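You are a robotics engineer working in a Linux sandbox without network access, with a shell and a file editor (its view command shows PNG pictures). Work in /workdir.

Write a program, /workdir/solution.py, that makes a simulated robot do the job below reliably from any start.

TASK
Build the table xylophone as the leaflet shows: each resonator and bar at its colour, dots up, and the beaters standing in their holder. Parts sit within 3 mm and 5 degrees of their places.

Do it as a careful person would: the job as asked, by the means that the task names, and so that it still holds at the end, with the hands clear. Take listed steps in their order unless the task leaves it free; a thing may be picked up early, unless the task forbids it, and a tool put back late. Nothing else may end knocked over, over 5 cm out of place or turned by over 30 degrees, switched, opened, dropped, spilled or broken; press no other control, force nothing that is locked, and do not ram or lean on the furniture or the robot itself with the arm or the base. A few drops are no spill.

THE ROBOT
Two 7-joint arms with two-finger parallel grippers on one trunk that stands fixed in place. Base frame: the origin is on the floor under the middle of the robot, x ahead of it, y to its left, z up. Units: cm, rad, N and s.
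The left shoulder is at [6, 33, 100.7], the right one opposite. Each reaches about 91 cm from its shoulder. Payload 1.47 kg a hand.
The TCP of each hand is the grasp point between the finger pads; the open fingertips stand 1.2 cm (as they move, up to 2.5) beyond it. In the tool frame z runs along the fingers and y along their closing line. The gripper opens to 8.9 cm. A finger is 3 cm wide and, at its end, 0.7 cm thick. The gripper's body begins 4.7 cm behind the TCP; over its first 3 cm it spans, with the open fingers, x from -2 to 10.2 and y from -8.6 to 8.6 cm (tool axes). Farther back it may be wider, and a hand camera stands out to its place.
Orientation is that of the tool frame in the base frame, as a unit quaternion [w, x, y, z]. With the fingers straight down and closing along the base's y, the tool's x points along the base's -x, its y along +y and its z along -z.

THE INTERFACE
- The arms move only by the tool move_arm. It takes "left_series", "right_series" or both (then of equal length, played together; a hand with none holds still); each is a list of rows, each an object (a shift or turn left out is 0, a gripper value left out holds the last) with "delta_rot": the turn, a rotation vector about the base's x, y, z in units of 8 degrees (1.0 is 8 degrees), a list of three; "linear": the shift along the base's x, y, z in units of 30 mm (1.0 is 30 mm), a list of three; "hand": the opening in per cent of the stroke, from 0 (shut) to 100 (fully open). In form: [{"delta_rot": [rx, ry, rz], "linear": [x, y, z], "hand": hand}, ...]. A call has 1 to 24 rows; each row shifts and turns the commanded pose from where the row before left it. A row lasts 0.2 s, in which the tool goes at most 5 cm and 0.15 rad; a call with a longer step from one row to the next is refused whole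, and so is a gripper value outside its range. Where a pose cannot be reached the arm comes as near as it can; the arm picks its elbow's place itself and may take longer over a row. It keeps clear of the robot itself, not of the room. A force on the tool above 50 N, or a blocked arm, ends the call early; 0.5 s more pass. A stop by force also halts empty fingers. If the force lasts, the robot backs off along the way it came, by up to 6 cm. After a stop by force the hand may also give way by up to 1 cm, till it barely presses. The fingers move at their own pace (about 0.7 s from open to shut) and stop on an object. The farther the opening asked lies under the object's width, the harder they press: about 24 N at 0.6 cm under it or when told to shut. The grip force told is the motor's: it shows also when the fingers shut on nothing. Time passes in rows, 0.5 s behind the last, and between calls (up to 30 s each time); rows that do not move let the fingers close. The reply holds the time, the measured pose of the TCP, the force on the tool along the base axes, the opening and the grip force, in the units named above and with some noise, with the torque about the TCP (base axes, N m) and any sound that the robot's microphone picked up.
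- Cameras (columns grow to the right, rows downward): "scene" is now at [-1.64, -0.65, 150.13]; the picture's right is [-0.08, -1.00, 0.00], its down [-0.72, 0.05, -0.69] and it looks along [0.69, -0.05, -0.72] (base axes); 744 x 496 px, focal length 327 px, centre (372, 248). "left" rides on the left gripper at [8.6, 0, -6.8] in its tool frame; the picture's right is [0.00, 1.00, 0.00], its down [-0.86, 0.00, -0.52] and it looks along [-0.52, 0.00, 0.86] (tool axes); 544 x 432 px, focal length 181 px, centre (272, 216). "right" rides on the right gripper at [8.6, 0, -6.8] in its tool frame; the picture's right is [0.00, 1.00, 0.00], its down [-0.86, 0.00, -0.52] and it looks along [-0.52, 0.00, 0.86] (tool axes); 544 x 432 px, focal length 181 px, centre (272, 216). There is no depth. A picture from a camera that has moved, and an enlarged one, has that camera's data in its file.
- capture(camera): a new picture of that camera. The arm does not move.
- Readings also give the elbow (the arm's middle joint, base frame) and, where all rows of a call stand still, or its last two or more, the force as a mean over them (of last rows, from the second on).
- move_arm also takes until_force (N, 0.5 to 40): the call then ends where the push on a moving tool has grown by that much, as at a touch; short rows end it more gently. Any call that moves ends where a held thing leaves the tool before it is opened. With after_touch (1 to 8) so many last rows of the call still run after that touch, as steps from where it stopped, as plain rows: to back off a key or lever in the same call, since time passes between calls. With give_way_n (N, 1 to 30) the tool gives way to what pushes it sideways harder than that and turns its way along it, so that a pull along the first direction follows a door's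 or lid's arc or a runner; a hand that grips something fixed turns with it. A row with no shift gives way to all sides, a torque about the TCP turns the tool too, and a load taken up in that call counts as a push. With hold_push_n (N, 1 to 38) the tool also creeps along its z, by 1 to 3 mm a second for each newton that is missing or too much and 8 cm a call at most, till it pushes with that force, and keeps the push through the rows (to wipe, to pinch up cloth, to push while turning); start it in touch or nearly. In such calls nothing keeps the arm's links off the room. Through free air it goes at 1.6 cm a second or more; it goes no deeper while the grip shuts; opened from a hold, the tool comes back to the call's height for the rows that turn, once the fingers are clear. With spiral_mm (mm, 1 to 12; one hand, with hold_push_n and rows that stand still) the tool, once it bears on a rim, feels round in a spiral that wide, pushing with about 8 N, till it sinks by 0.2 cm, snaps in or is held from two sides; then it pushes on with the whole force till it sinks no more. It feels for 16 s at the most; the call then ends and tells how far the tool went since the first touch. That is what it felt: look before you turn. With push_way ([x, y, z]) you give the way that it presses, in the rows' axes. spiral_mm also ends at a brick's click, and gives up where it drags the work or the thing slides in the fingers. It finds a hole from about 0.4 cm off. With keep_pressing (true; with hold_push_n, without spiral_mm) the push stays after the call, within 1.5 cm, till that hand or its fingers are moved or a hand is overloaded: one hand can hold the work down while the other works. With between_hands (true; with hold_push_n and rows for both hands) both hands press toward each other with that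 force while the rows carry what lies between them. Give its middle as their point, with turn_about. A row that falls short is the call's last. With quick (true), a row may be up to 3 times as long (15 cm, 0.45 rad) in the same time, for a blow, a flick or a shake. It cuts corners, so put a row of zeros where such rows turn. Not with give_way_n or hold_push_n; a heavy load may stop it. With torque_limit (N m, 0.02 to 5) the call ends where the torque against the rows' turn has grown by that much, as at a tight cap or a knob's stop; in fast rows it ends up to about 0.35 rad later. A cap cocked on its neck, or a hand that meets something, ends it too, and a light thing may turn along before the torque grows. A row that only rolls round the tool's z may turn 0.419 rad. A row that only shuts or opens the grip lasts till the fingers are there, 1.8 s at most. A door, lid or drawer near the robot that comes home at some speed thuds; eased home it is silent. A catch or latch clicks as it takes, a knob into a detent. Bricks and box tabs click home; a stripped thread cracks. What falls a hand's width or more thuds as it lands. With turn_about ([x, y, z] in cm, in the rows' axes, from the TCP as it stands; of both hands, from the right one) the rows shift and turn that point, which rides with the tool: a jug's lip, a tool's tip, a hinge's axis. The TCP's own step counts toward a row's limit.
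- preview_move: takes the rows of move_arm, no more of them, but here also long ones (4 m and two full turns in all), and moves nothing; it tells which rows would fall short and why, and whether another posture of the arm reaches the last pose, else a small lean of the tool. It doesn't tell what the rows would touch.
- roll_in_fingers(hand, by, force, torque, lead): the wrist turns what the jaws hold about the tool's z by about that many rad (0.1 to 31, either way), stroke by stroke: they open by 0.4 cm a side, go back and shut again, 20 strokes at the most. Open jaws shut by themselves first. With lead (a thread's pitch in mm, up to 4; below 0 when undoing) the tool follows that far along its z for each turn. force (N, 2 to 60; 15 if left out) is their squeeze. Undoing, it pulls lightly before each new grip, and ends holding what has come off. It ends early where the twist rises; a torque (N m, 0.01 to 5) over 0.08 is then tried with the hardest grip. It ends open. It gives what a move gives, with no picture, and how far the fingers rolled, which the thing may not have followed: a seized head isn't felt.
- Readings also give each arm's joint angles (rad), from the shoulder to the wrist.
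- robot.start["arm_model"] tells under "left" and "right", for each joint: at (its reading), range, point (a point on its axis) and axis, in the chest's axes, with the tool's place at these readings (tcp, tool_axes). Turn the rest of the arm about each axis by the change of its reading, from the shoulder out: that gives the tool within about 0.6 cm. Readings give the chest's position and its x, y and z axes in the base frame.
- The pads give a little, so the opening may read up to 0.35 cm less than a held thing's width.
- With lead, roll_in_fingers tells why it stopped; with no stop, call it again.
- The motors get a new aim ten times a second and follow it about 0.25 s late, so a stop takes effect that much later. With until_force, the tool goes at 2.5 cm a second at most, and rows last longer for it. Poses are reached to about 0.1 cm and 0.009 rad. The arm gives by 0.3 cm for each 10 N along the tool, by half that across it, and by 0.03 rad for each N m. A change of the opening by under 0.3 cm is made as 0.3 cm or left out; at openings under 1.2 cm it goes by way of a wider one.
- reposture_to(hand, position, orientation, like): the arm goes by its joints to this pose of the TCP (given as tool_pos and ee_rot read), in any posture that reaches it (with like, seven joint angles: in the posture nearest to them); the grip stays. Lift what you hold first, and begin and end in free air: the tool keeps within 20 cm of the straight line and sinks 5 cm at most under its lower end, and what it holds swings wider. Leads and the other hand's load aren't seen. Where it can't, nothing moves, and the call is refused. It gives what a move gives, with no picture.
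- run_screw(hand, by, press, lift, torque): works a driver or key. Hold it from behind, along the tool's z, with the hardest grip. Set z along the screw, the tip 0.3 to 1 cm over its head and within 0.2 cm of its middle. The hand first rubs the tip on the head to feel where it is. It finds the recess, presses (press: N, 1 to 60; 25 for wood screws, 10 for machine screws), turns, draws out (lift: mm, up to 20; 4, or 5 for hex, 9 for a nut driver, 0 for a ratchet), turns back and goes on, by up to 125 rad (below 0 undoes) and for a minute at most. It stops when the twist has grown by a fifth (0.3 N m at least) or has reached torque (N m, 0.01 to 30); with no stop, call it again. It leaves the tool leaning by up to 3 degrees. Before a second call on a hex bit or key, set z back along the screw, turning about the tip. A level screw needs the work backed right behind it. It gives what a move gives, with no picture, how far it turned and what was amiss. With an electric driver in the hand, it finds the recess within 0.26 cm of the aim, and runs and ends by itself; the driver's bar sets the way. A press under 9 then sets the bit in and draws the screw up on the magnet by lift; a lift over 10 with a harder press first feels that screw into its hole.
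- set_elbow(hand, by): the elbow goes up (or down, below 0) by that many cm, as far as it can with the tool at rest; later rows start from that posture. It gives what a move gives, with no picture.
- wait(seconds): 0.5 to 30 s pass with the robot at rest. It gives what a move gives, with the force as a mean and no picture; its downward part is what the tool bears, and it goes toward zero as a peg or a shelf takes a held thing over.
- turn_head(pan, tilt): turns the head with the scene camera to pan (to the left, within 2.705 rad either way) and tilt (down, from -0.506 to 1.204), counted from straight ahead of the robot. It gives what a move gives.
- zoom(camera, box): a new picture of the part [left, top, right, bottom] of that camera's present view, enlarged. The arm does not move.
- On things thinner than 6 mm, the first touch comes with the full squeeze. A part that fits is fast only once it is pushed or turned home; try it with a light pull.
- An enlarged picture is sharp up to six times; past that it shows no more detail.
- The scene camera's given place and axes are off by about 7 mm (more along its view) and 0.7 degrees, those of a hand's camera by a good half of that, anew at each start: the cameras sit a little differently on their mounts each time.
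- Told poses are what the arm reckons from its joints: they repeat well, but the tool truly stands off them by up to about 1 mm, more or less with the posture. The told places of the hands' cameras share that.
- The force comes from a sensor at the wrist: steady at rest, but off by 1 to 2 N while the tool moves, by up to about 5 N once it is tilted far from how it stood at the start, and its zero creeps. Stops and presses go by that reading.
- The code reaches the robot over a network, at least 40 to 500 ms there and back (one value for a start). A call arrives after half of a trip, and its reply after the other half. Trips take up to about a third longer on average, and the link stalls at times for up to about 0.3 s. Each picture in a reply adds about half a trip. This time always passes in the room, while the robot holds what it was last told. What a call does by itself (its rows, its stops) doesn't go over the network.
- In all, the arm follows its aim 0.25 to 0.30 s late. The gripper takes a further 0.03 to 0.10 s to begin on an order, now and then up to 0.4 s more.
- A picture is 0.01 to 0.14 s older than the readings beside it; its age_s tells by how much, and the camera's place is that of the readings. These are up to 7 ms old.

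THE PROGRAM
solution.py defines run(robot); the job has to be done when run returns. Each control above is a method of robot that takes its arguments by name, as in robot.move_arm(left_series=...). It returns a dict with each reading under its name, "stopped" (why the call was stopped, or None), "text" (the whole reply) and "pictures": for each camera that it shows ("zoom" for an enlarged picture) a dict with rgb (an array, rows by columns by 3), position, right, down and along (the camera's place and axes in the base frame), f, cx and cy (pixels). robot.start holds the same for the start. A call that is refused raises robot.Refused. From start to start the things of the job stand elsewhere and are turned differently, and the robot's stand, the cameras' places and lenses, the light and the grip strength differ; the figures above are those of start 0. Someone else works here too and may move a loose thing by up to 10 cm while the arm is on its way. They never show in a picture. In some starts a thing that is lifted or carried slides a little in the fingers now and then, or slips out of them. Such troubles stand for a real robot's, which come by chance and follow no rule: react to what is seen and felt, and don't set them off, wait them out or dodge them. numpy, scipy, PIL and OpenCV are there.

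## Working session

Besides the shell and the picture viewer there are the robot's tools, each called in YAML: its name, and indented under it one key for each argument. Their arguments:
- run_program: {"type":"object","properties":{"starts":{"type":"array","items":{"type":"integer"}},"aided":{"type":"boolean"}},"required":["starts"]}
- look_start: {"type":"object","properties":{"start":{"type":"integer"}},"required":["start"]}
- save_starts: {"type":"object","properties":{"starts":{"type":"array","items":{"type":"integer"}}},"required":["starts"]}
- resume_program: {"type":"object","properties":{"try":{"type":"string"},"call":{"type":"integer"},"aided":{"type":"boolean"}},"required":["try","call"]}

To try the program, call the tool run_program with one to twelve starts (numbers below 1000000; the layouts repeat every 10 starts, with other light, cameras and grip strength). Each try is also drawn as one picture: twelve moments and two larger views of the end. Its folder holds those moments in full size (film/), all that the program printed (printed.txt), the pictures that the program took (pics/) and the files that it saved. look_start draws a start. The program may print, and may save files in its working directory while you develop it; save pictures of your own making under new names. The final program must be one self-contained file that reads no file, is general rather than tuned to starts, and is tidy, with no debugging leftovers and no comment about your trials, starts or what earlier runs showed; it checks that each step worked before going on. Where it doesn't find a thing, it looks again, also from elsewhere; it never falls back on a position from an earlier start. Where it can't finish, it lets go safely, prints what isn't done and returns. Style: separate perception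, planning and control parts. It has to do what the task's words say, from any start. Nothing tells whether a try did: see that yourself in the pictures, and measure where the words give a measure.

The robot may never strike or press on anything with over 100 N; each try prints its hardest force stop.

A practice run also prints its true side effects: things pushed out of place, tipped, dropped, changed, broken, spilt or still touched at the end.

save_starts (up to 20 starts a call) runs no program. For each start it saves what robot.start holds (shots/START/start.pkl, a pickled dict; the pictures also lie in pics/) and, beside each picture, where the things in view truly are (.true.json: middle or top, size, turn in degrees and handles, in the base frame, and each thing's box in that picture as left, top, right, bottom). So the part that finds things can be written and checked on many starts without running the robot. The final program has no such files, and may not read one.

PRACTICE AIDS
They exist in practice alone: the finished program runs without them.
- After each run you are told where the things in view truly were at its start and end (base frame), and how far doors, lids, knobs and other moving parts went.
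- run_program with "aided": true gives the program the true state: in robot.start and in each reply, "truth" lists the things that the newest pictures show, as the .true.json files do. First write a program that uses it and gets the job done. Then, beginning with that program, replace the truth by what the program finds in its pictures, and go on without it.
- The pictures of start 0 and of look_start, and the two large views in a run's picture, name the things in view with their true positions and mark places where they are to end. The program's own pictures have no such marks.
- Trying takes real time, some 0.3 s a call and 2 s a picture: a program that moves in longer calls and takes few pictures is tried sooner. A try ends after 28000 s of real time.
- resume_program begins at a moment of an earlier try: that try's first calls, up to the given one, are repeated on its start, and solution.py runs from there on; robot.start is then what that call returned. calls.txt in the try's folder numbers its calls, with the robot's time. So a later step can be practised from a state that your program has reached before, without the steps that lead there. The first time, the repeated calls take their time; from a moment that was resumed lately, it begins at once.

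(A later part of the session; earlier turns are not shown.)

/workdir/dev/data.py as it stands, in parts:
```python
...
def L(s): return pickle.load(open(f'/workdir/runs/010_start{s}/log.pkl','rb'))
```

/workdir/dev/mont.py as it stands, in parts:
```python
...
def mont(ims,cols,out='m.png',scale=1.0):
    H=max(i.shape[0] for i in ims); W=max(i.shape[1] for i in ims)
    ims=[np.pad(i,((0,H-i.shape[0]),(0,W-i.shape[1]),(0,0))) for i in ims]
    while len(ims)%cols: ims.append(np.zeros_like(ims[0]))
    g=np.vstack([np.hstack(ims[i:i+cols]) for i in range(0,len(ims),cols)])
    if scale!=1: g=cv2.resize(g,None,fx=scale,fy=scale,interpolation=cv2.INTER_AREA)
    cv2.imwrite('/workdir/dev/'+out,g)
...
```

```bash
cd /workdir/dev; cat src/p4_planning.py; cat lib.py data.py
```

```text
# ======================================================================================
# Planning
# ======================================================================================

HANDS = ("left", "right")
READY_X, READY_HEIGHT = 60.0, 32.0


def pointing(azimuth, pitch):
    """The tool pitched forward from straight down, its camera on top and its fingers level."""
    return turn(Z, azimuth) @ turn(Y, -pitch) @ turn(X, 180)


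class Chain:
    """The kinematics of one arm. Like the robot, it follows a path with the least joint motion."""

    LONGEST_STRETCH, TOOL_LENGTH, WRIST_OFFSET = 63.6, 24.7, 7.6

    def __init__(self, model, chest):
        self.axes, self.points = unit(np.array(model["axis"], float)), np.array(model["point"]) + chest
        self.zero, self.limits = np.array(model["at"]), np.array(model["range"])
        self.tool = shift(*np.add(model["tcp"], chest))
        self.tool[:3, :3] = Rotation.from_matrix(np.transpose(model["tool_axes"])).as_matrix()
        self.shoulder = self.points[0]

    def forward(self, joints):
        """The tool's pose, and each joint's axis and a point on it."""
        rotation, offset, axes, points = np.eye(3), np.zeros(3), [], []
        for axis, point, angle in zip(self.axes, self.points, joints - self.zero):
            axes.append(rotation @ axis)
            points.append(rotation @ point + offset)
            rotation = rotation @ cv2.Rodrigues(axis * angle)[0]
            offset = points[-1] - rotation @ point
        pose = shift(*offset)
        pose[:3, :3] = rotation
        return pose @ self.tool, np.array(axes), np.array(points)

    def solve(self, joints, target, rounds):
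        """Joints near the given ones that reach the target, with the points of the arm; or None."""
        for _ in range(rounds):
            pose, axes, points = self.forward(joints)
            error = np.r_[target[:3, 3] - pose[:3, 3], 25 * cv2.Rodrigues(target[:3, :3] @ pose[:3, :3].T)[0].ravel()]
            if norm(error) < 0.05:
                return joints, points
            jacobian = np.c_[np.cross(axes, pose[:3, 3] - points), 25 * axes].T
            step = jacobian.T @ np.linalg.solve(jacobian @ jacobian.T + 0.3 * np.eye(6), error)
            joints = joints + step * min(1, 0.5 / np.abs(step).max())
        return None

    def stretch(self, pose):
        """The least distance from shoulder to wrist with which the tool has this pose."""
        wrist = moved(inv(pose), self.shoulder) + self.TOOL_LENGTH * Z
        return np.hypot(wrist[2], norm(wrist[:2]) - self.WRIST_OFFSET)

    def postures(self, pose):
        """Some postures with the elbow up that reach the pose."""
        found = []
        wrists = ((0, 0.5), (0, -0.5), (1.2, 0.6), (-1.2, 0.6))
        for (swing, elbow), (roll, bend) in product(((0.3, 0), (0.7, -0.7), (-0.1, 0.7)), wrists):
            seed = np.array([swing, 0.6, elbow, 1.6, roll, bend, -roll])
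            relative = inv(self.forward(seed)[0]) @ pose
            seed[6] += np.arctan2(relative[1, 0] - relative[0, 1], relative[0, 0] + relative[1, 1]) * self._roll_sign()
            solved = self.solve(seed, pose, 30)
            if solved:
                joints = np.where(self.limits[:, 1] > np.pi, solved[0], (solved[0] + np.pi) % (2 * np.pi) - np.pi)
                if all(np.abs(joints - other).max() > 0.25 for other in found):
                    found.append(joints)
        return found

    def _roll_sign(self):
        return np.sign(self.axes[6] @ self.tool[:3, 2])

    def follow(self, joints, poses, obstacles):
        """How awkward it is to follow the poses from these joints, and the joints at each; or None."""
        track, arms = [], []
        for pose in poses:
            solved = self.solve(joints, pose, 8)
            if not solved or np.abs(solved[0] - joints).max() > 0.6:
                return None
            joints, points = solved
            if np.minimum(joints - self.limits[:, 0], self.limits[:, 1] - joints).min() < 0.12:
                return None
            track.append(joints)
            arms.append(points)
        track, arms = np.array(track), np.array(arms)
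        elbows, wrists = arms[:, 3], arms[:, 4]
        forearms = np.concatenate([wrists + share * (elbows - wrists) for share in (0, 0.2, 0.5, 1)])
        room = obstacles.distance(forearms, 12).min() - 6.5
        inward = (np.sign(self.shoulder[1]) * (self.shoulder[1] - elbows[:, 1])).max()
        if room < 0 or inward > 22 or track[:, 5].min() < -1.3:
            return None
        margin = np.minimum(track - self.limits[:, 0], self.limits[:, 1] - track).min()
        steps = np.abs(np.diff(track, axis=0, prepend=track[:1]))
        cost = (np.exp(-margin / 0.25) + 0.5 * np.exp(-room / 1.5) + 2 * steps.max() + 0.03 * steps.sum()
                + 0.03 * max(inward - 5, 0) + 0.03 * max(self.shoulder[2] - elbows[:, 2].min(), 0))
        return cost, track

    def posture_for(self, waypoints, obstacles):
        """The best posture at the first waypoint for following them all, with its cost; or None."""
        backwards = poses_along(waypoints, 3.0, 6.0)[::-1]
        options = [self.follow(joints, backwards, obstacles) for joints in self.postures(backwards[0])]
        return min(((cost, track[-1]) for cost, track in filter(None, options)), key=lambda option: option[0], default=None)


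# The tool's pose in the part's frame, the part's width there, and the openings worth trying.
Grasp = namedtuple("Grasp", "pose width openings cost")


def grasp_at(corner, pitch, width, plays, cost, rest=np.eye(4)):
    """The grasp that puts the lowest corner of the fingers at a point of the resting part."""
    pose = inv(shift(*-rest[:3, 3]) @ rest) @ pointing(0, pitch)
    pose[:3, 3] = corner - pose[:3, :3] @ (-1.5, 0, finger_tip(width))
    return Grasp(pose, width, [round(width + play, 1) for play in plays], cost)


def grasps_for(part):
    if isinstance(part, Resonator):
        width, plays = 2 * part.RADIUS, (1.5, 0.9, 0.45)
        return ([grasp_at(((pitch - 45) / 100, 0, -1.2), pitch, width, plays, abs(pitch - 50) / 50)
                 for pitch in (50, 58, 42, 34, 26, 66)]
                + [grasp_at((-1.0, 0, -0.95), pitch, width, plays, 0.5, part.rests[1]) for pitch in (55, 45)])
    if isinstance(part, Rail):
        return [grasp_at((0.4, pins * part.PIN_SPACING, part.FELT + 0.3), pitch, part.PIN_SPACING + 2 * part.PIN, (1.6, 0.8),
                         abs(pitch - 58) / 20 + 2 * abs(pins)) for pitch in (58, 52, 63) for pins in (0, -1, 1)]
    if isinstance(part, Bar):
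        return [grasp_at((-back, 0, -0.9), pitch, 2 * part.HALF_WIDTH, (1.3, 0.8, 0.36), abs(pitch - 56) / 25 + back ** 2 / 25)
                for pitch in (56, 62, 66, 48, 38, 25) for back in (0.0, 1.5, 3.0, 4.5, 6.0, 7.5) if back < part.half_length - 1.5]
    rest = part.rests[0]
    return [grasp_at((0.25 - moved(rest, -down * Z)[2], 0, -down), pitch, 2 * part.STICK, (3.2, 2.2, 1.4),
                     abs(pitch - 40) / 40 + (down - 4.5) / 10, rest) for pitch in (40, 48, 32, 15) for down in (4.5, 7.0)]


@lru_cache(maxsize=None)
def hand_skin(width):
    fingers, rest = gripper(width)
    return (np.concatenate([skin(solid, 0.6) for solid in fingers]),
            np.concatenate([skin(solid, 1.7) for solid in rest]))


def hand_room(obstacles, pose, width):
    """The hand's distance from the obstacles beyond the least that is allowed."""
    fingers, rest = hand_skin(round(width, 1))
    room = obstacles.distance(moved(pose, fingers), 2.5).min() + 0.03
    return room if room < 0 else min(room, obstacles.distance(moved(pose, rest), 3.0).min() - 0.35)


def route(obstacles, start, end, width, lifts, load=None):
    """The lowest free way up, across and down, as waypoints; lifts are the least at both ends."""
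    for height in np.arange(min(start[2, 3] + lifts[0], end[2, 3] + lifts[1]), 122, 1.5):
        first, last = (raised(pose, max(lift, height - pose[2, 3])) for pose, lift in zip((start, end), lifts))
        for back in (0, 5):
            across = [first, shift(-back) @ first, last] if back else [first, last]
            if all(hand_room(obstacles, pose, width) > 1.0
                   and (load is None or obstacles.distance(moved(pose, load), 2).min() > 1.4)
                   for pose in poses_along(across, 2.0, 6.0)[1:]):
                return [start] + across + [end]
    return None


def release_for(obstacles, pose, grasp, drop):
    """The least height above a pose, with the opening, at which the hand can let go; or None."""
    for height in np.arange(0.1, drop + 0.01, 0.3):
        for opening in grasp.openings:
            room = hand_room(obstacles, raised(pose, height), opening)
            if room > (0 if opening == grasp.openings[-1] else 0.25):
                return height, opening, room
    return None


# approach: from the ready pose down to the grasp; carry: from the grasp to the release.
Plan = namedtuple("Plan", "hand part grasp opening joints approach carry spot")
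Option = namedtuple("Option", "cost pose opening")


class Planner:
    def __init__(self, world, chains):
        self.world, self.chains = world, chains

    def ready_above(self, pose):
        """A pose high above and short of everything, in which the arm may change its posture."""
        return shift(min(READY_X - pose[0, 3], 0), 0, self.world.table_height + READY_HEIGHT - pose[2, 3]) @ pose

    def strain(self, hand, pose):
        """How uncomfortable a pose of the tool is; infinite where it is of no use."""
        chain = self.chains[hand]
        if pose[2, 2] > -0.3 or abs(pose[2, 1]) > 0.25:
            return np.inf
        stretch = chain.stretch(pose)
        slant = 1 - unit(pose[:2, 2]) @ unit((pose[:3, 3] - chain.shoulder)[:2])
        if stretch > chain.LONGEST_STRETCH or slant * norm(pose[:2, 2]) > 1.0:
            return np.inf
        return max(stretch - 59, 0) ** 2 / 25 + 1.5 * slant * norm(pose[:2, 2])

    def _reachable(self, hand, part, pose, grasp):
        tools = [pose @ turn(Z, twist) @ grasp.pose for twist in part.twists]
        return [(strain, tool) for tool in tools if (strain := self.strain(hand, tool)) < np.inf]

    def _picks(self, obstacles, reachable, grasp):
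        for strain, tool in reachable:
            for opening in grasp.openings:
                room = hand_room(obstacles, tool, opening)
                if room > 0.15:
                    yield Option(strain + np.exp(-room / 0.3) + 0.3 * np.exp(grasp.width - opening), tool, opening)
                    break

    def _places(self, obstacles, reachable, grasp, drop):
        for strain, tool in reachable:
            release = release_for(obstacles, tool, grasp, drop)
            if release:
                height, opening, room = release
                yield Option(strain + 0.25 * height + 0.3 * np.exp(-room / 0.3), raised(tool, height), opening)

    def pairings(self, part, start, goal, drop):
        """All ways to take the part at the start and let it go at the goal, best first."""
        obstacles, found = self.world.obstacles([part]), []
        for hand, grasp in product(HANDS, grasps_for(part)):
            places = self._reachable(hand, part, goal, grasp)
            picks = list(self._picks(obstacles, self._reachable(hand, part, start, grasp), grasp)) if places else []
            places = list(self._places(obstacles, places, grasp, drop)) if picks else []
            found += [(grasp.cost + pick.cost + place.cost + gap_between(pick.pose, place.pose)[1] / 300, hand, grasp, pick, place)
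                      for pick, place in product(picks, places)]
        return sorted(found, key=lambda pairing: pairing[0])

    def transfer(self, part, start, spot=None):
        """A plan that takes the part from the start to its seat, or to a spot on the table; or None."""
        goal, entry, drop = (self.world.seat(part), part.entry, part.drop) if spot is None else (spot, 0.0, 0.15)
        obstacles, tried = self.world.obstacles([part]), []
        points = np.concatenate([skin(solid, 1.0) for solid in part.solids])
        for _, hand, grasp, pick, place in self.pairings(part, start, goal, drop):
            if any(hand == other and gap_between(pick.pose, a)[1] + gap_between(place.pose, b)[1] < 15
                   and gap_between(pick.pose, a)[0] < 1 for other, a, b in tried):
                continue
            tried.append((hand, pick.pose, place.pose))
            lifts = (2.0 + (part.entry if start[2, 3] > goal[2, 3] - 2 and spot is None else 0), entry + 1.5)
            carry = route(obstacles, pick.pose, place.pose, grasp.width, lifts, moved(inv(grasp.pose), points))
            approach = carry and route(obstacles, self.ready_above(pick.pose), pick.pose, pick.opening, (0, 9.0))
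            posture = approach and self.chains[hand].posture_for(approach + carry[1:], obstacles)
            if posture:
                return Plan(hand, part, grasp, pick.opening, posture[1], approach, carry, spot)
            if len(tried) > 14:
                break
        return None

    def spots(self, part, area):
        """Free resting poses on the table within the area (a polygon), those with most room first."""
        obstacles, rest = self.world.obstacles([part]), raised(part.rests[0], self.world.table_height)
        points = np.concatenate([skin(solid, 2.0) for solid in part.solids])
        middle = moved(rest, points).mean(axis=0)
        if isinstance(part, Resonator):
            yaws = (0,)
        else:
            yaws = {Bar: range(-45, 46, 15), Rail: (-15, 0, 15), Beater: range(-90, 91, 30)}[type(part)]
        found = []
        for (x, y, _), yaw in product(lattice(np.arange(50, 80, 3), np.arange(-42, 43, 6), 0), yaws):
            pose = shift(x, y) @ turn(Z, yaw) @ shift(-middle[0], -middle[1]) @ rest
            shape = moved(pose, points)
            room = obstacles.distance(shape * (1, 1, 0) + (self.world.table_height + 3.2) * Z, 4.0).min()
            flat = Solids(self.world.solids([part])).distance(shape, 5.0).min()
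            if min(room, flat) > 2.0 and cv2.pointPolygonTest(area, (float(x), float(y)), True) > 2:
                found.append((flat, pose))
        return [pose for _, pose in sorted(found, key=lambda spot: -spot[0])]

    def least_strain(self, part, start, goal):
        """A quick lower bound on the cost of a transfer, from reach alone."""
        def best(hand, pose, grasp):
            return min((strain for strain, _ in self._reachable(hand, part, pose, grasp)), default=np.inf)
        return min(grasp.cost + best(hand, start, grasp) + best(hand, goal, grasp)
                   for hand, grasp in product(HANDS, grasps_for(part)))

    def by_way_of_table(self, part, area):
        """A plan that lays the part on a spot from which it can be taken to its seat; or None."""
        seat = self.world.seat(part)
        ranked = [(self.least_strain(part, part.pose, spot) + self.least_strain(part, spot, seat), spot)
                  for spot in self.spots(part, area)]
        for cost, spot in sorted(ranked, key=lambda option: option[0])[:20]:
            plan = cost < np.inf and self.transfer(part, spot) and self.transfer(part, part.pose, spot)
            if plan:
                return plan
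        return None

import glob,sys,types
def load(n=9):
    src=''.join(open(f).read() for f in sorted(glob.glob('/workdir/dev/src/p*.py'))[:n])
    open('/workdir/dev/built.py','w').write(src)
    import importlib, built; importlib.reload(built); return built
import pickle,cv2,numpy as np
def L(s): return pickle.load(open(f'/workdir/runs/010_start{s}/log.pkl','rb'))
```

View /workdir/start0/pics/000_scene.png

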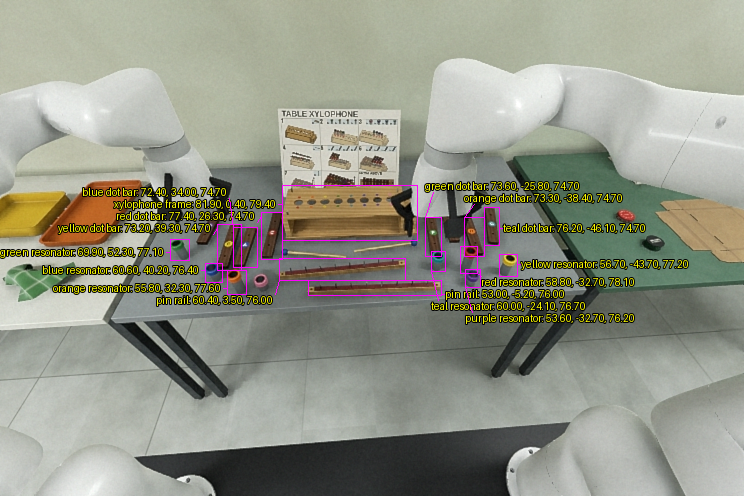

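```bash
cd /workdir/dev; for f in t2.py t6.py t7.py t9.py viz.py mont.py xlib.py e7.py e5.py; do echo "### $f"; cat $f; done; ls /workdir /workdir/runs /workdir/runs/00*/pics | head -150
```

```text
### t2.py
import lib; B=lib.load(); from built import *
from data import L; import viz,time,pickle,json
from mont import mont
np.set_printoptions(precision=2,suppress=True,linewidth=170)
def tool(l):
    h=l['cam']; r=l['read']; q=r[h+'_ee_rot']; T=shift(*r[h+'_tool_pos']); T[:3,:3]=Rotation.from_quat(q[1:]+q[:1]).as_matrix(); return T,round(r[h+'_width'],1)
def mk(l,mount=np.eye(4),tc=None):
    bl=[]
    if l['cam']!='scene': T,w=tool(l); f,b=gripper(w); bl=posed(T,f+b[:-1],0.05)
    v=View(l['pic'],mount,bl); v.tc=v.table_colour(74); v.balance(v.tc if v.tc is not None else tc); v.cam=l['cam']; return v
def yaw(T): return np.degrees(np.arctan2(T[1,0],T[0,0]))
region=lambda p:(p[:,0]>45)&(p[:,0]<105)&(abs(p[:,1])<62)
if __name__=='__main__':
  out={}
  for s in range(10,20):
    log=L(s); V=[mk(l) for l in log]; F=Frame(); t=time.time()
    g=max((guesses(V[2],F,h,region)[:1] for h in np.arange(66,83,2.0)),key=lambda g:g[0][0] if g else 0)[0]
    f=fit_outline([V[2]],F.outline,g[1],(2,2,2,0.5,0.5,3),lambda p:posed(p,F.solids,-0.04),1.0)
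    print(s,round(g[0],2),g[1][:3,3],f.pose[:3,3],round(yaw(f.pose),2),round(f.support,2),f.count,round(time.time()-t,1))
    P=shift(*f.pose[:3,3])@turn(Z,yaw(f.pose)); F.put(P); out[s]={}
    for cam,idx in (('left',[5,6,7]),('right',[10,11,12])):
        t=time.time(); m,p,n=calibrate([V[i] for i in idx],F); F.put(p); out[s][cam]=m
        print('   ',cam,step_between(np.eye(4),m),p[:3,3],round(yaw(p),2),n,round(time.time()-t,1),[ (V[i].tc/V[i].tc[1])[[0,2]] for i in idx[:2]])
    out[s]['frame']=p
  pickle.dump(out,open('cal.pkl','wb'))
### t6.py
from t2 import *
import sys
def own(th): return lambda p,v:posed(p,th.solids,-0.04)+v.blockers
def ffit(v,F,P):
    g=guesses(v,F,P[2,3]-F.HEIGHT,lambda p:norm(p[:,:2]-P[:2,3],axis=1)<14)[0]
    return fit_outline([v],F.outline,g[1],(1,1,1,0.7,0.7,2),own(F),0.8)
out={}
for s in range(10,20):
    log=L(s); V=[mk(l) for l in log]; F=Frame()
    g=max((guesses(V[2],F,h,region)[:1] for h in np.arange(66,83,2.0)),key=lambda g:g[0][0] if g else 0)[0]
    f=fit_outline([V[2]],F.outline,g[1],(2,2,2,0.5,0.5,3),own(F),1.0); P=shift(*f.pose[:3,3])@turn(Z,yaw(f.pose)); out[s]={}; Ps=[]
    for cam,idx in (('left',[5,6,7]),('right',[10,11,12])):
        S=[]
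        for i in idx:
            v=V[i]; f=ffit(v,F,P); S.append((f.marks[0],None)); T,w=tool(log[i]); E=finger_outline(w)
            ff=fit_outline([v],lambda e:E,T,(.5,.5,.5,.5,.5,.5),lambda p,v:[],1.0); S.append((ff.marks[0],T))
            if f.support<.6 or ff.support<.6: print('weak',s,i,f.support,ff.support)
        P=shift(*f.pose[:3,3])@turn(Z,yaw(f.pose))
        m,P=calibrate(S,P,(2,2,2,.03,.03,2)); out[s][cam]=m; Ps.append(P)
    P=nudged(Ps[0],step_between(*Ps)/2); out[s]['frame']=P
    f=fit_outline([V[2]],F.outline,g[1],(2,2,2,0.7,0.7,3),own(F),1.0)
    out[s]['scene'],_=calibrate([(f.marks[0],None)],P,[1e-3]*6)
    print(s,step_between(*Ps),P[:3,3],step_between(np.eye(4),out[s]['scene']))
pickle.dump(out,open('cal.pkl','wb'))
### t7.py
from t2 import *
cal=pickle.load(open('cal.pkl','rb'))
def own(th): return lambda p,v:posed(p,th.solids,-0.04)+v.blockers
def things(): return [Resonator(k) for k in range(8)]+[Bar(k) for k in range(8)]+[Rail(0),Rail(1),Beater(0),Beater(1)]
if __name__=='__main__':
  res={}
  for s in range(10,20):
    log=L(s); V=[mk(l,cal[s]['scene']) for l in log[1:4]]; h=cal[s]['frame'][2,3]-9.44; t=time.time()
    truth={t['name'].replace(' dot',''):t for t in json.load(open(f'../shots/{s}/pics/000_scene.true.json'))['things']}
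    T=things(); o=[]; fits=[]
    for i,th in enumerate(T):
        reg=region
        if th.name.endswith('2'): S=Solids(posed(T[i-1].pose,T[i-1].solids)); reg=lambda p:region(p)&(S.distance(p,5)>1.0) if len(p) else region(p)
        C=[]
        for v in V:
          for rest in th.rests:
            for sc,p in guesses(v,th,rest,h,reg):
                f=fit_outline([v],th.outline,p,(1,1,.03,.1,.1,5),own(th),0.7); C.append((agreement(v,th,f.pose[None])[0]*f.support,f,v))
        C.sort(key=lambda c:-c[0]); q,f,v=C[0]; rival=next((c[0] for c in C if norm(c[1].pose[:3,3]-f.pose[:3,3])>1.0),0)
        th.put(f.pose); fits.append(f)
        d=f.pose[:2,3]-truth[th.name]['centre'][:2] if th.name in truth else np.zeros(2)
        o.append(f"{th.name[:3]}{th.name.split()[-1][0]} {q:.2f}/{rival:.2f} e{norm(d):.1f}")
    print(s,round(time.time()-t,1),' '.join(o) if s<12 else [x for x in o if float(x.split()[1][:4])<0.7 or float(x.split()[1][5:])>0.5 or float(x.split()[2][1:])>0.45])
    res[s]=[th.pose for th in T]
  pickle.dump(res,open('lay.pkl','wb'))
### t9.py
import lib; B=lib.load(4); from built import *
import pickle,time,sys
np.set_printoptions(precision=2,suppress=True,linewidth=170)
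cal=pickle.load(open('cal.pkl','rb')); lay=pickle.load(open('lay.pkl','rb'))
S=pickle.load(open('/workdir/shots/0/start.pkl','rb'))
chains={h:Chain(S['arm_model'][h],np.array(S['chest position'])) for h in HANDS}
def world(s):
    w=World(); w.frame.put(levelled(cal[s]['frame'])); w.table_height=w.frame.pose[2,3]-9.44
    for th,p in zip(w.resonators+w.bars+w.rails+w.beaters,lay[s]):
        if isinstance(th,Bar) and p[0,0]<0: p=p@turn(Z,180)
        th.put(p)
    return w
def desc(T): return f"az{heading(T[:3,2]):.0f} p{np.degrees(np.arccos(-T[2,2])):.0f}"
def show(p,t): 
    print(f"  {p.part.name:17s}{p.hand[0]} {'STAGE '+str(p.spot[:2,3].round(0)) if p.spot is not None else ''} c{p.grasp.cost:.1f} pick {desc(p.carry[0])} o{p.opening} place {desc(p.carry[-1])} st{chains[p.hand].stretch(p.carry[-1]):.1f} lift{p.carry[1][2,3]-p.carry[0][2,3]:.0f} n{len(p.carry)} q{p.joints} {time.time()-t:.1f}s")
def sim(w,verbose=True):
    P=Planner(w,chains); area=cv2.convexHull(np.concatenate([moved(p.pose,skin(p.solids[0],9))[:,:2] for p in w.parts]).astype(np.float32)); st=[]
    for step in (w.resonators[:4],w.resonators[4:],sorted(w.rails,key=lambda r:r.pose[0,3]),w.bars[:4],w.bars[4:],w.beaters):
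        todo=list(step)
        while todo:
            t=time.time(); plan=next(filter(None,(P.transfer(p,p.pose) for p in todo)),None) or next(filter(None,(P.by_way_of_table(p,area) for p in todo)),None)
            if not plan: print('  FAIL',[p.name for p in todo]); 
            elif verbose or plan.spot is not None or plan.grasp.cost>0.7: show(plan,t)
            for p in ([plan.part] if plan else list(todo)):
                if plan and plan.spot is not None: p.put(plan.spot)
                else: side=w.side_for(p); p.put(w.seat(p),w.frame); w.seated[p]=side; todo.remove(p)
if __name__=='__main__':
    for s in map(int,sys.argv[2:]): print(s); sim(world(s),int(sys.argv[1]))
### viz.py
import cv2,numpy as np
def base(view,gain=110):
    return np.clip(view.image*gain,0,255).astype(np.uint8)[:,:,::-1].copy()
def dots(im,px,col,r=0.8,S=1):
    for u in px:
        if np.abs(u).max()<5000: cv2.circle(im,tuple(int(round(((a+.5)*S-.5)*16)) for a in u),int(r*16),col,-1,cv2.LINE_AA,4)
def draw(B,view,fits,S=1,im=None):
    if im is None:
        im=base(view)
        if S!=1: im=cv2.resize(im,None,fx=S,fy=S,interpolation=cv2.INTER_CUBIC)
    for f in fits:
        for m in f.marks:
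            if m.view is view and len(m.points):
                e,n,_=B.misfit(m,f.pose); ok=abs(e)<2*n
                dots(im,m.pixels[ok],(0,255,0),S=S); dots(im,m.pixels[~ok],(0,0,255),S=S)
    return im
### mont.py
import sys,cv2,numpy as np,glob,os
def mont(ims,cols,out='m.png',scale=1.0):
    H=max(i.shape[0] for i in ims); W=max(i.shape[1] for i in ims)
    ims=[np.pad(i,((0,H-i.shape[0]),(0,W-i.shape[1]),(0,0))) for i in ims]
    while len(ims)%cols: ims.append(np.zeros_like(ims[0]))
    g=np.vstack([np.hstack(ims[i:i+cols]) for i in range(0,len(ims),cols)])
    if scale!=1: g=cv2.resize(g,None,fx=scale,fy=scale,interpolation=cv2.INTER_AREA)
    cv2.imwrite('/workdir/dev/'+out,g)
if __name__=='__main__':
    run=glob.glob(f'/workdir/runs/{int(sys.argv[1]):03d}_*')[0]; cols=int(sys.argv[2]); sc=float(sys.argv[3])
    ims=[]
    for a in sys.argv[4:]:
        f=sorted(glob.glob(f'{run}/pics/{int(a):03d}_*.png'))[0]; im=cv2.imread(f)
        cv2.putText(im,os.path.basename(f)[:-4],(3,14),0,0.5,(0,255,255),1); ims.append(im)
    mont(ims,cols,scale=sc)
### xlib.py
import numpy as np, pickle
from scipy.spatial.transform import Rotation as Rot
from scipy.optimize import least_squares
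np.set_printoptions(precision=3,suppress=True,linewidth=170)
import builtins
_LOG=open("out.txt","w")
def print(*a): builtins.print(*a,file=_LOG,flush=True)
def ori(az,pitch,roll=0):
    R0=np.array([[1,0,0],[0,-1,0],[0,0,-1.]])
    return Rot.from_euler('z',az,degrees=True).as_matrix()@Rot.from_euler('y',-pitch,degrees=True).as_matrix()@R0@Rot.from_euler('z',roll,degrees=True).as_matrix()
class X:
    def __init__(s,robot):
        s.r=robot; s.last=robot.start; s.M=robot.start.get('arm_model') ; s.log=[]
    def fk(s,hand,q):
        m=s.M[hand]; R=np.eye(3); t=np.zeros(3)
        for a,p,d in zip(np.array(m['axis']),np.array(m['point']),np.array(q)-m['at']):
            r=Rot.from_rotvec(a/np.linalg.norm(a)*d).as_matrix()
            t=t+R@(p-r@p); R=R@r
        return R@np.array(m['tcp'])+t+[0,0,100.71], R@np.array(m['tool_axes']).T
    def ik(s,hand,p,R,q0):
        rg=np.array(s.M[hand]['range'])
        def f(q):
            P,RR=s.fk(hand,q); return np.r_[P-p,20*Rot.from_matrix(RR@R.T).as_rotvec(),0.05*(q-q0)]
        r=least_squares(f,np.clip(q0,rg[:,0]+.01,rg[:,1]-.01),bounds=(rg[:,0],rg[:,1]))
        return r.x,np.linalg.norm(r.fun[:6])
    def pose(s,h):
        q=s.last[h+'_ee_rot']; return np.array(s.last[h+'_tool_pos']),Rot.from_quat([q[1],q[2],q[3],q[0]]).as_matrix()
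    def up(s,r):
        s.last=r; return r
    def repo(s,h,p,R,like=(0,0.2,0,1.8,0,0.5,0)):
        q,e=s.ik(h,np.array(p,float),R,np.array(like,float)); print('ik',q,e)
        x,y,z,w=Rot.from_matrix(R).as_quat()
        s.up(s.r.reposture_to(hand=h,position=[float(v) for v in p],orientation=[w,x,y,z],like=[float(v) for v in q])); s.rep(h,p,R)
    def rep(s,h,p,R):
        P,RR=s.pose(h)
        print(h,'t',s.last['time_s'],'to',np.array(p),'err',P-p,np.degrees(Rot.from_matrix(RR@R.T).as_rotvec()),'q',s.last[h+'_joint angles'],'F',s.last[h+'_contact_force'],'w',s.last[h+'_width'],s.last['stopped'] or '')
    def go(s,h,p,R=None,hand=None,step=3.0,rstep=0.12,**k):
        P,RR=s.pose(h); p=np.array(p,float); R=RR if R is None else R
        d=p-P; w=Rot.from_matrix(R@RR.T).as_rotvec()
        n=int(max(1,np.ceil(np.linalg.norm(d)/step),np.ceil(np.linalg.norm(w)/rstep)))
        row={'linear':list(d/n/3),'delta_rot':list(np.degrees(w)/n/8)}
        if hand is not None: row['hand']=hand
        while n>0:
            s.up(getattr(s.r,'move_arm')(**{h+'_series':[row]*min(n,24)},**k)); n-=24
        s.rep(h,p,R); return s.last
    def grip(s,h,w):
        s.up(s.r.move_arm(**{h+'_series':[{'hand':float(np.clip(w/8.9*100,0,100))}]})); print('grip',w,s.last[h+'_width'],s.last[h+'_finger_force'])
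    def pic(s,cam,box=None,tag=''):
        r=s.r.capture(camera=cam) if box is None else s.r.zoom(camera=cam,box=[float(v) for v in box])
        p=r['pictures'][cam if box is None else 'zoom']
        s.log.append(dict(cam=cam,tag=tag,pic=p,read={k:v for k,v in s.last.items() if k not in('pictures','text','arm_model')}))
        return p
    def zat(s,cam,full,P,mag,tag=''):
        d=np.array(P)-full['position']; z=d@full['along']
        u=full['cx']+full['f']*(d@full['right'])/z; v=full['cy']+full['f']*(d@full['down'])/z
        H,W=full['rgb'].shape[:2]; w,hh=W/mag,H/mag
        l=np.clip(u-w/2,0,W-w); t=np.clip(v-hh/2,0,H-hh)
        return s.pic(cam,[l,t,l+w,t+hh],tag)
    def save(s):
        pickle.dump(s.log,open('log.pkl','wb'))
### e7.py
def run(robot):
    x=X(robot)
    x.repo('left',[38,56,108],ori(0,45),like=(0,0.2,0,2.3,0,0.2,0))
    x.repo('right',[38,-56,108],ori(0,45),like=(0,0.2,0,2.3,0,0.2,0))
    x.up(robot.turn_head(pan=0,tilt=0.8))
    f=x.pic('scene',tag='full')
    for y in (38,0,-38): x.zat('scene',f,[68,y,77],3.0*327/f['f'],tag='zoom')
    for h,s in(('left',1),('right',-1)):
        x.go(h,[58,36*s,96],ori(0,50)); x.pic(h,tag='side')
        x.go(h,[72,16*s,98],ori(-35*s,40)); x.pic(h,tag='cal')
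        x.go(h,[72,2*s,97],ori(5*s,58,40*s)); x.pic(h,tag='cal')
        x.go(h,[74,4*s,95],ori(-20*s,45,-45*s)); x.pic(h,tag='cal')
        x.go(h,[60,2*s,88],ori(0,58)); x.pic(h,tag='mid')
        x.go(h,[58,36*s,100],ori(0,50))
        x.go(h,[38,56*s,108],ori(0,45))
    x.save()
### e5.py
def corner(R): return R@np.array([-1.5,0,2.5])
def run(robot):
    x=X(robot)
    def fine(h,p,R,n=3):
        for i in range(n): x.go(h,p,R)
    x.repo('right',[50,-40,103],ori(0,45))
    x.repo('left',[55,33,95],ori(0,50))
    F=np.array([81.906,2.188,83.54]); RF=Rot.from_euler('z',-1.2,degrees=True).as_matrix()
    R=ori(0,50); c=np.array([55.76,32.2,81.3])
    g=c+[0.2,0,-1.1]-corner(R)
    x.go('left',g+[0,0,4],R,hand=55); x.pic('left',tag='pre')
    x.go('left',g,R,step=1); x.grip('left',2.6); f=x.pic('left',tag='held'); x.zat('left',f,c,3,tag='held')
    x.go('left',g+[0,0,13],R)
    R=ori(-10,50); c=F+RF@[0,10.5,7.3+0.8]; g=c+Rot.from_euler('z',-10,degrees=True).apply([0.2,0,-1.1])-corner(R)
    x.go('left',g+[0,0,2],R); fine('left',g,R,4); f=x.pic('left',tag='hover'); x.zat('left',f,c,2,tag='hover')
    x.go('left',g-[0,0,7.0],R,step=0.4,until_force=6)
    x.grip('left',4.0); x.go('left',g+[0,0,1],R); x.pic('left',tag='done')
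    # rail
    x.go('left',[60,15,95],ori(0,55))
    x.repo('left',[58,3.4,90],ori(2.8,58),like=(0.5,0.3,0,2,0,-0.3,0))
    R=ori(2.8,58); c=np.array([60.38,3.42,75.9]); g=c+[0.4,0,0.25]-corner(R)
    x.go('left',g+[0,0,4],R,hand=70); x.pic('left',tag='pre'); fine('left',g+[0,0,2.5],R,2)
    x.go('left',g,R,step=1); x.grip('left',3.6); x.pic('left',tag='held')
    x.go('left',g+[0,0,14],R); x.pic('left',tag='held')
    a=-1.2-3.01; R=ori(a,58); c=F+RF@[4.747,0,1.9+1.3+0.8]; g=c+Rot.from_euler('z',a,degrees=True).apply([0.4,0,0.25])-corner(R)
    x.go('left',g+[0,0,2],R); fine('left',g,R,5); f=x.pic('left',tag='hover')
    for s in (1,0,-1): x.zat('left',f,c+[0,13*s,-2],2.5,tag='hover')
    for k in range(3): x.go('left',g-[0,0,0.25*k],R)
    x.go('left',g-[0,0,2.3],R,step=0.2,until_force=6); x.pic('left',tag='down')
    x.grip('left',5.4); x.go('left',g+[0,0,4],R); x.pic('left',tag='done')
    x.go('left',[55,33,100],ori(0,50)); f=x.pic('scene'); x.zat('scene',f,F,4)
    x.save()
/workdir:
dev
pics
runs
shots
solution.py
start0

/workdir/runs:
002_start1
003_start0
004_start0
005_start0
006_start0
007_start0
008_start0
009_start0
010_start10
010_start11
010_start12
010_start13
010_start14
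010_start15
010_start16
010_start17
010_start18
010_start19

/workdir/runs/002_start1/pics:
000_left.json
000_left.png
000_right.json
000_right.png
000_scene.json
000_scene.png

/workdir/runs/003_start0/pics:
000_left.json
000_left.png
000_right.json
000_right.png
000_scene.json
000_scene.png
002_scene.json
002_scene.png
003_zoom.json
003_zoom.png
004_zoom.json
004_zoom.png
005_zoom.json
005_zoom.png
006_zoom.json
006_zoom.png

/workdir/runs/004_start0/pics:
000_left.json
000_left.png
000_right.json
000_right.png
000_scene.json
000_scene.png
004_scene.json
004_scene.png
006_left.json
006_left.png
007_zoom.json
007_zoom.png
008_zoom.json
008_zoom.png
009_zoom.json
009_zoom.png
010_zoom.json
010_zoom.png
011_zoom.json
011_zoom.png
014_left.json
014_left.png
015_zoom.json
015_zoom.png
016_zoom.json
016_zoom.png
020_right.json
020_right.png
021_zoom.json
021_zoom.png
022_zoom.json
022_zoom.png
023_zoom.json
023_zoom.png

/workdir/runs/005_start0/pics:
000_left.json
000_left.png
000_right.json
000_right.png
000_scene.json
000_scene.png
005_left.json
005_left.png
006_zoom.json
006_zoom.png
007_zoom.json
007_zoom.png
010_left.json
010_left.png
011_zoom.json
011_zoom.png
012_zoom.json
012_zoom.png
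014_left.json
014_left.png
015_zoom.json
015_zoom.png
016_zoom.json
016_zoom.png
019_left.json
019_left.png
020_zoom.json
020_zoom.png
021_zoom.json
021_zoom.png
025_right.json
025_right.png
026_zoom.json
026_zoom.png
027_zoom.json
027_zoom.png
029_right.json
029_right.png
030_zoom.json
030_zoom.png
031_zoom.json
031_zoom.png
034_right.json
034_right.png
035_zoom.json
035_zoom.png
036_zoom.json
036_zoom.png
038_right.json
038_right.png
039_zoom.json
039_zoom.png
040_zoom.json
040_zoom.png
044_left.json
044_left.png
045_zoom.json
045_zoom.png
046_zoom.json
```

```bash
cd /workdir/dev; python3 mont.py 3 2 0.8 3 4 5 6; cp m.png m1.png; python3 - <<'E'
from data import L
import cv2
from mont import mont
l=L(10)
mont([l[i]['pic']['rgb'][:,:,::-1] for i in (1,2,3)],2,'m2.png',0.85)
E
```

```text
(no output)
```

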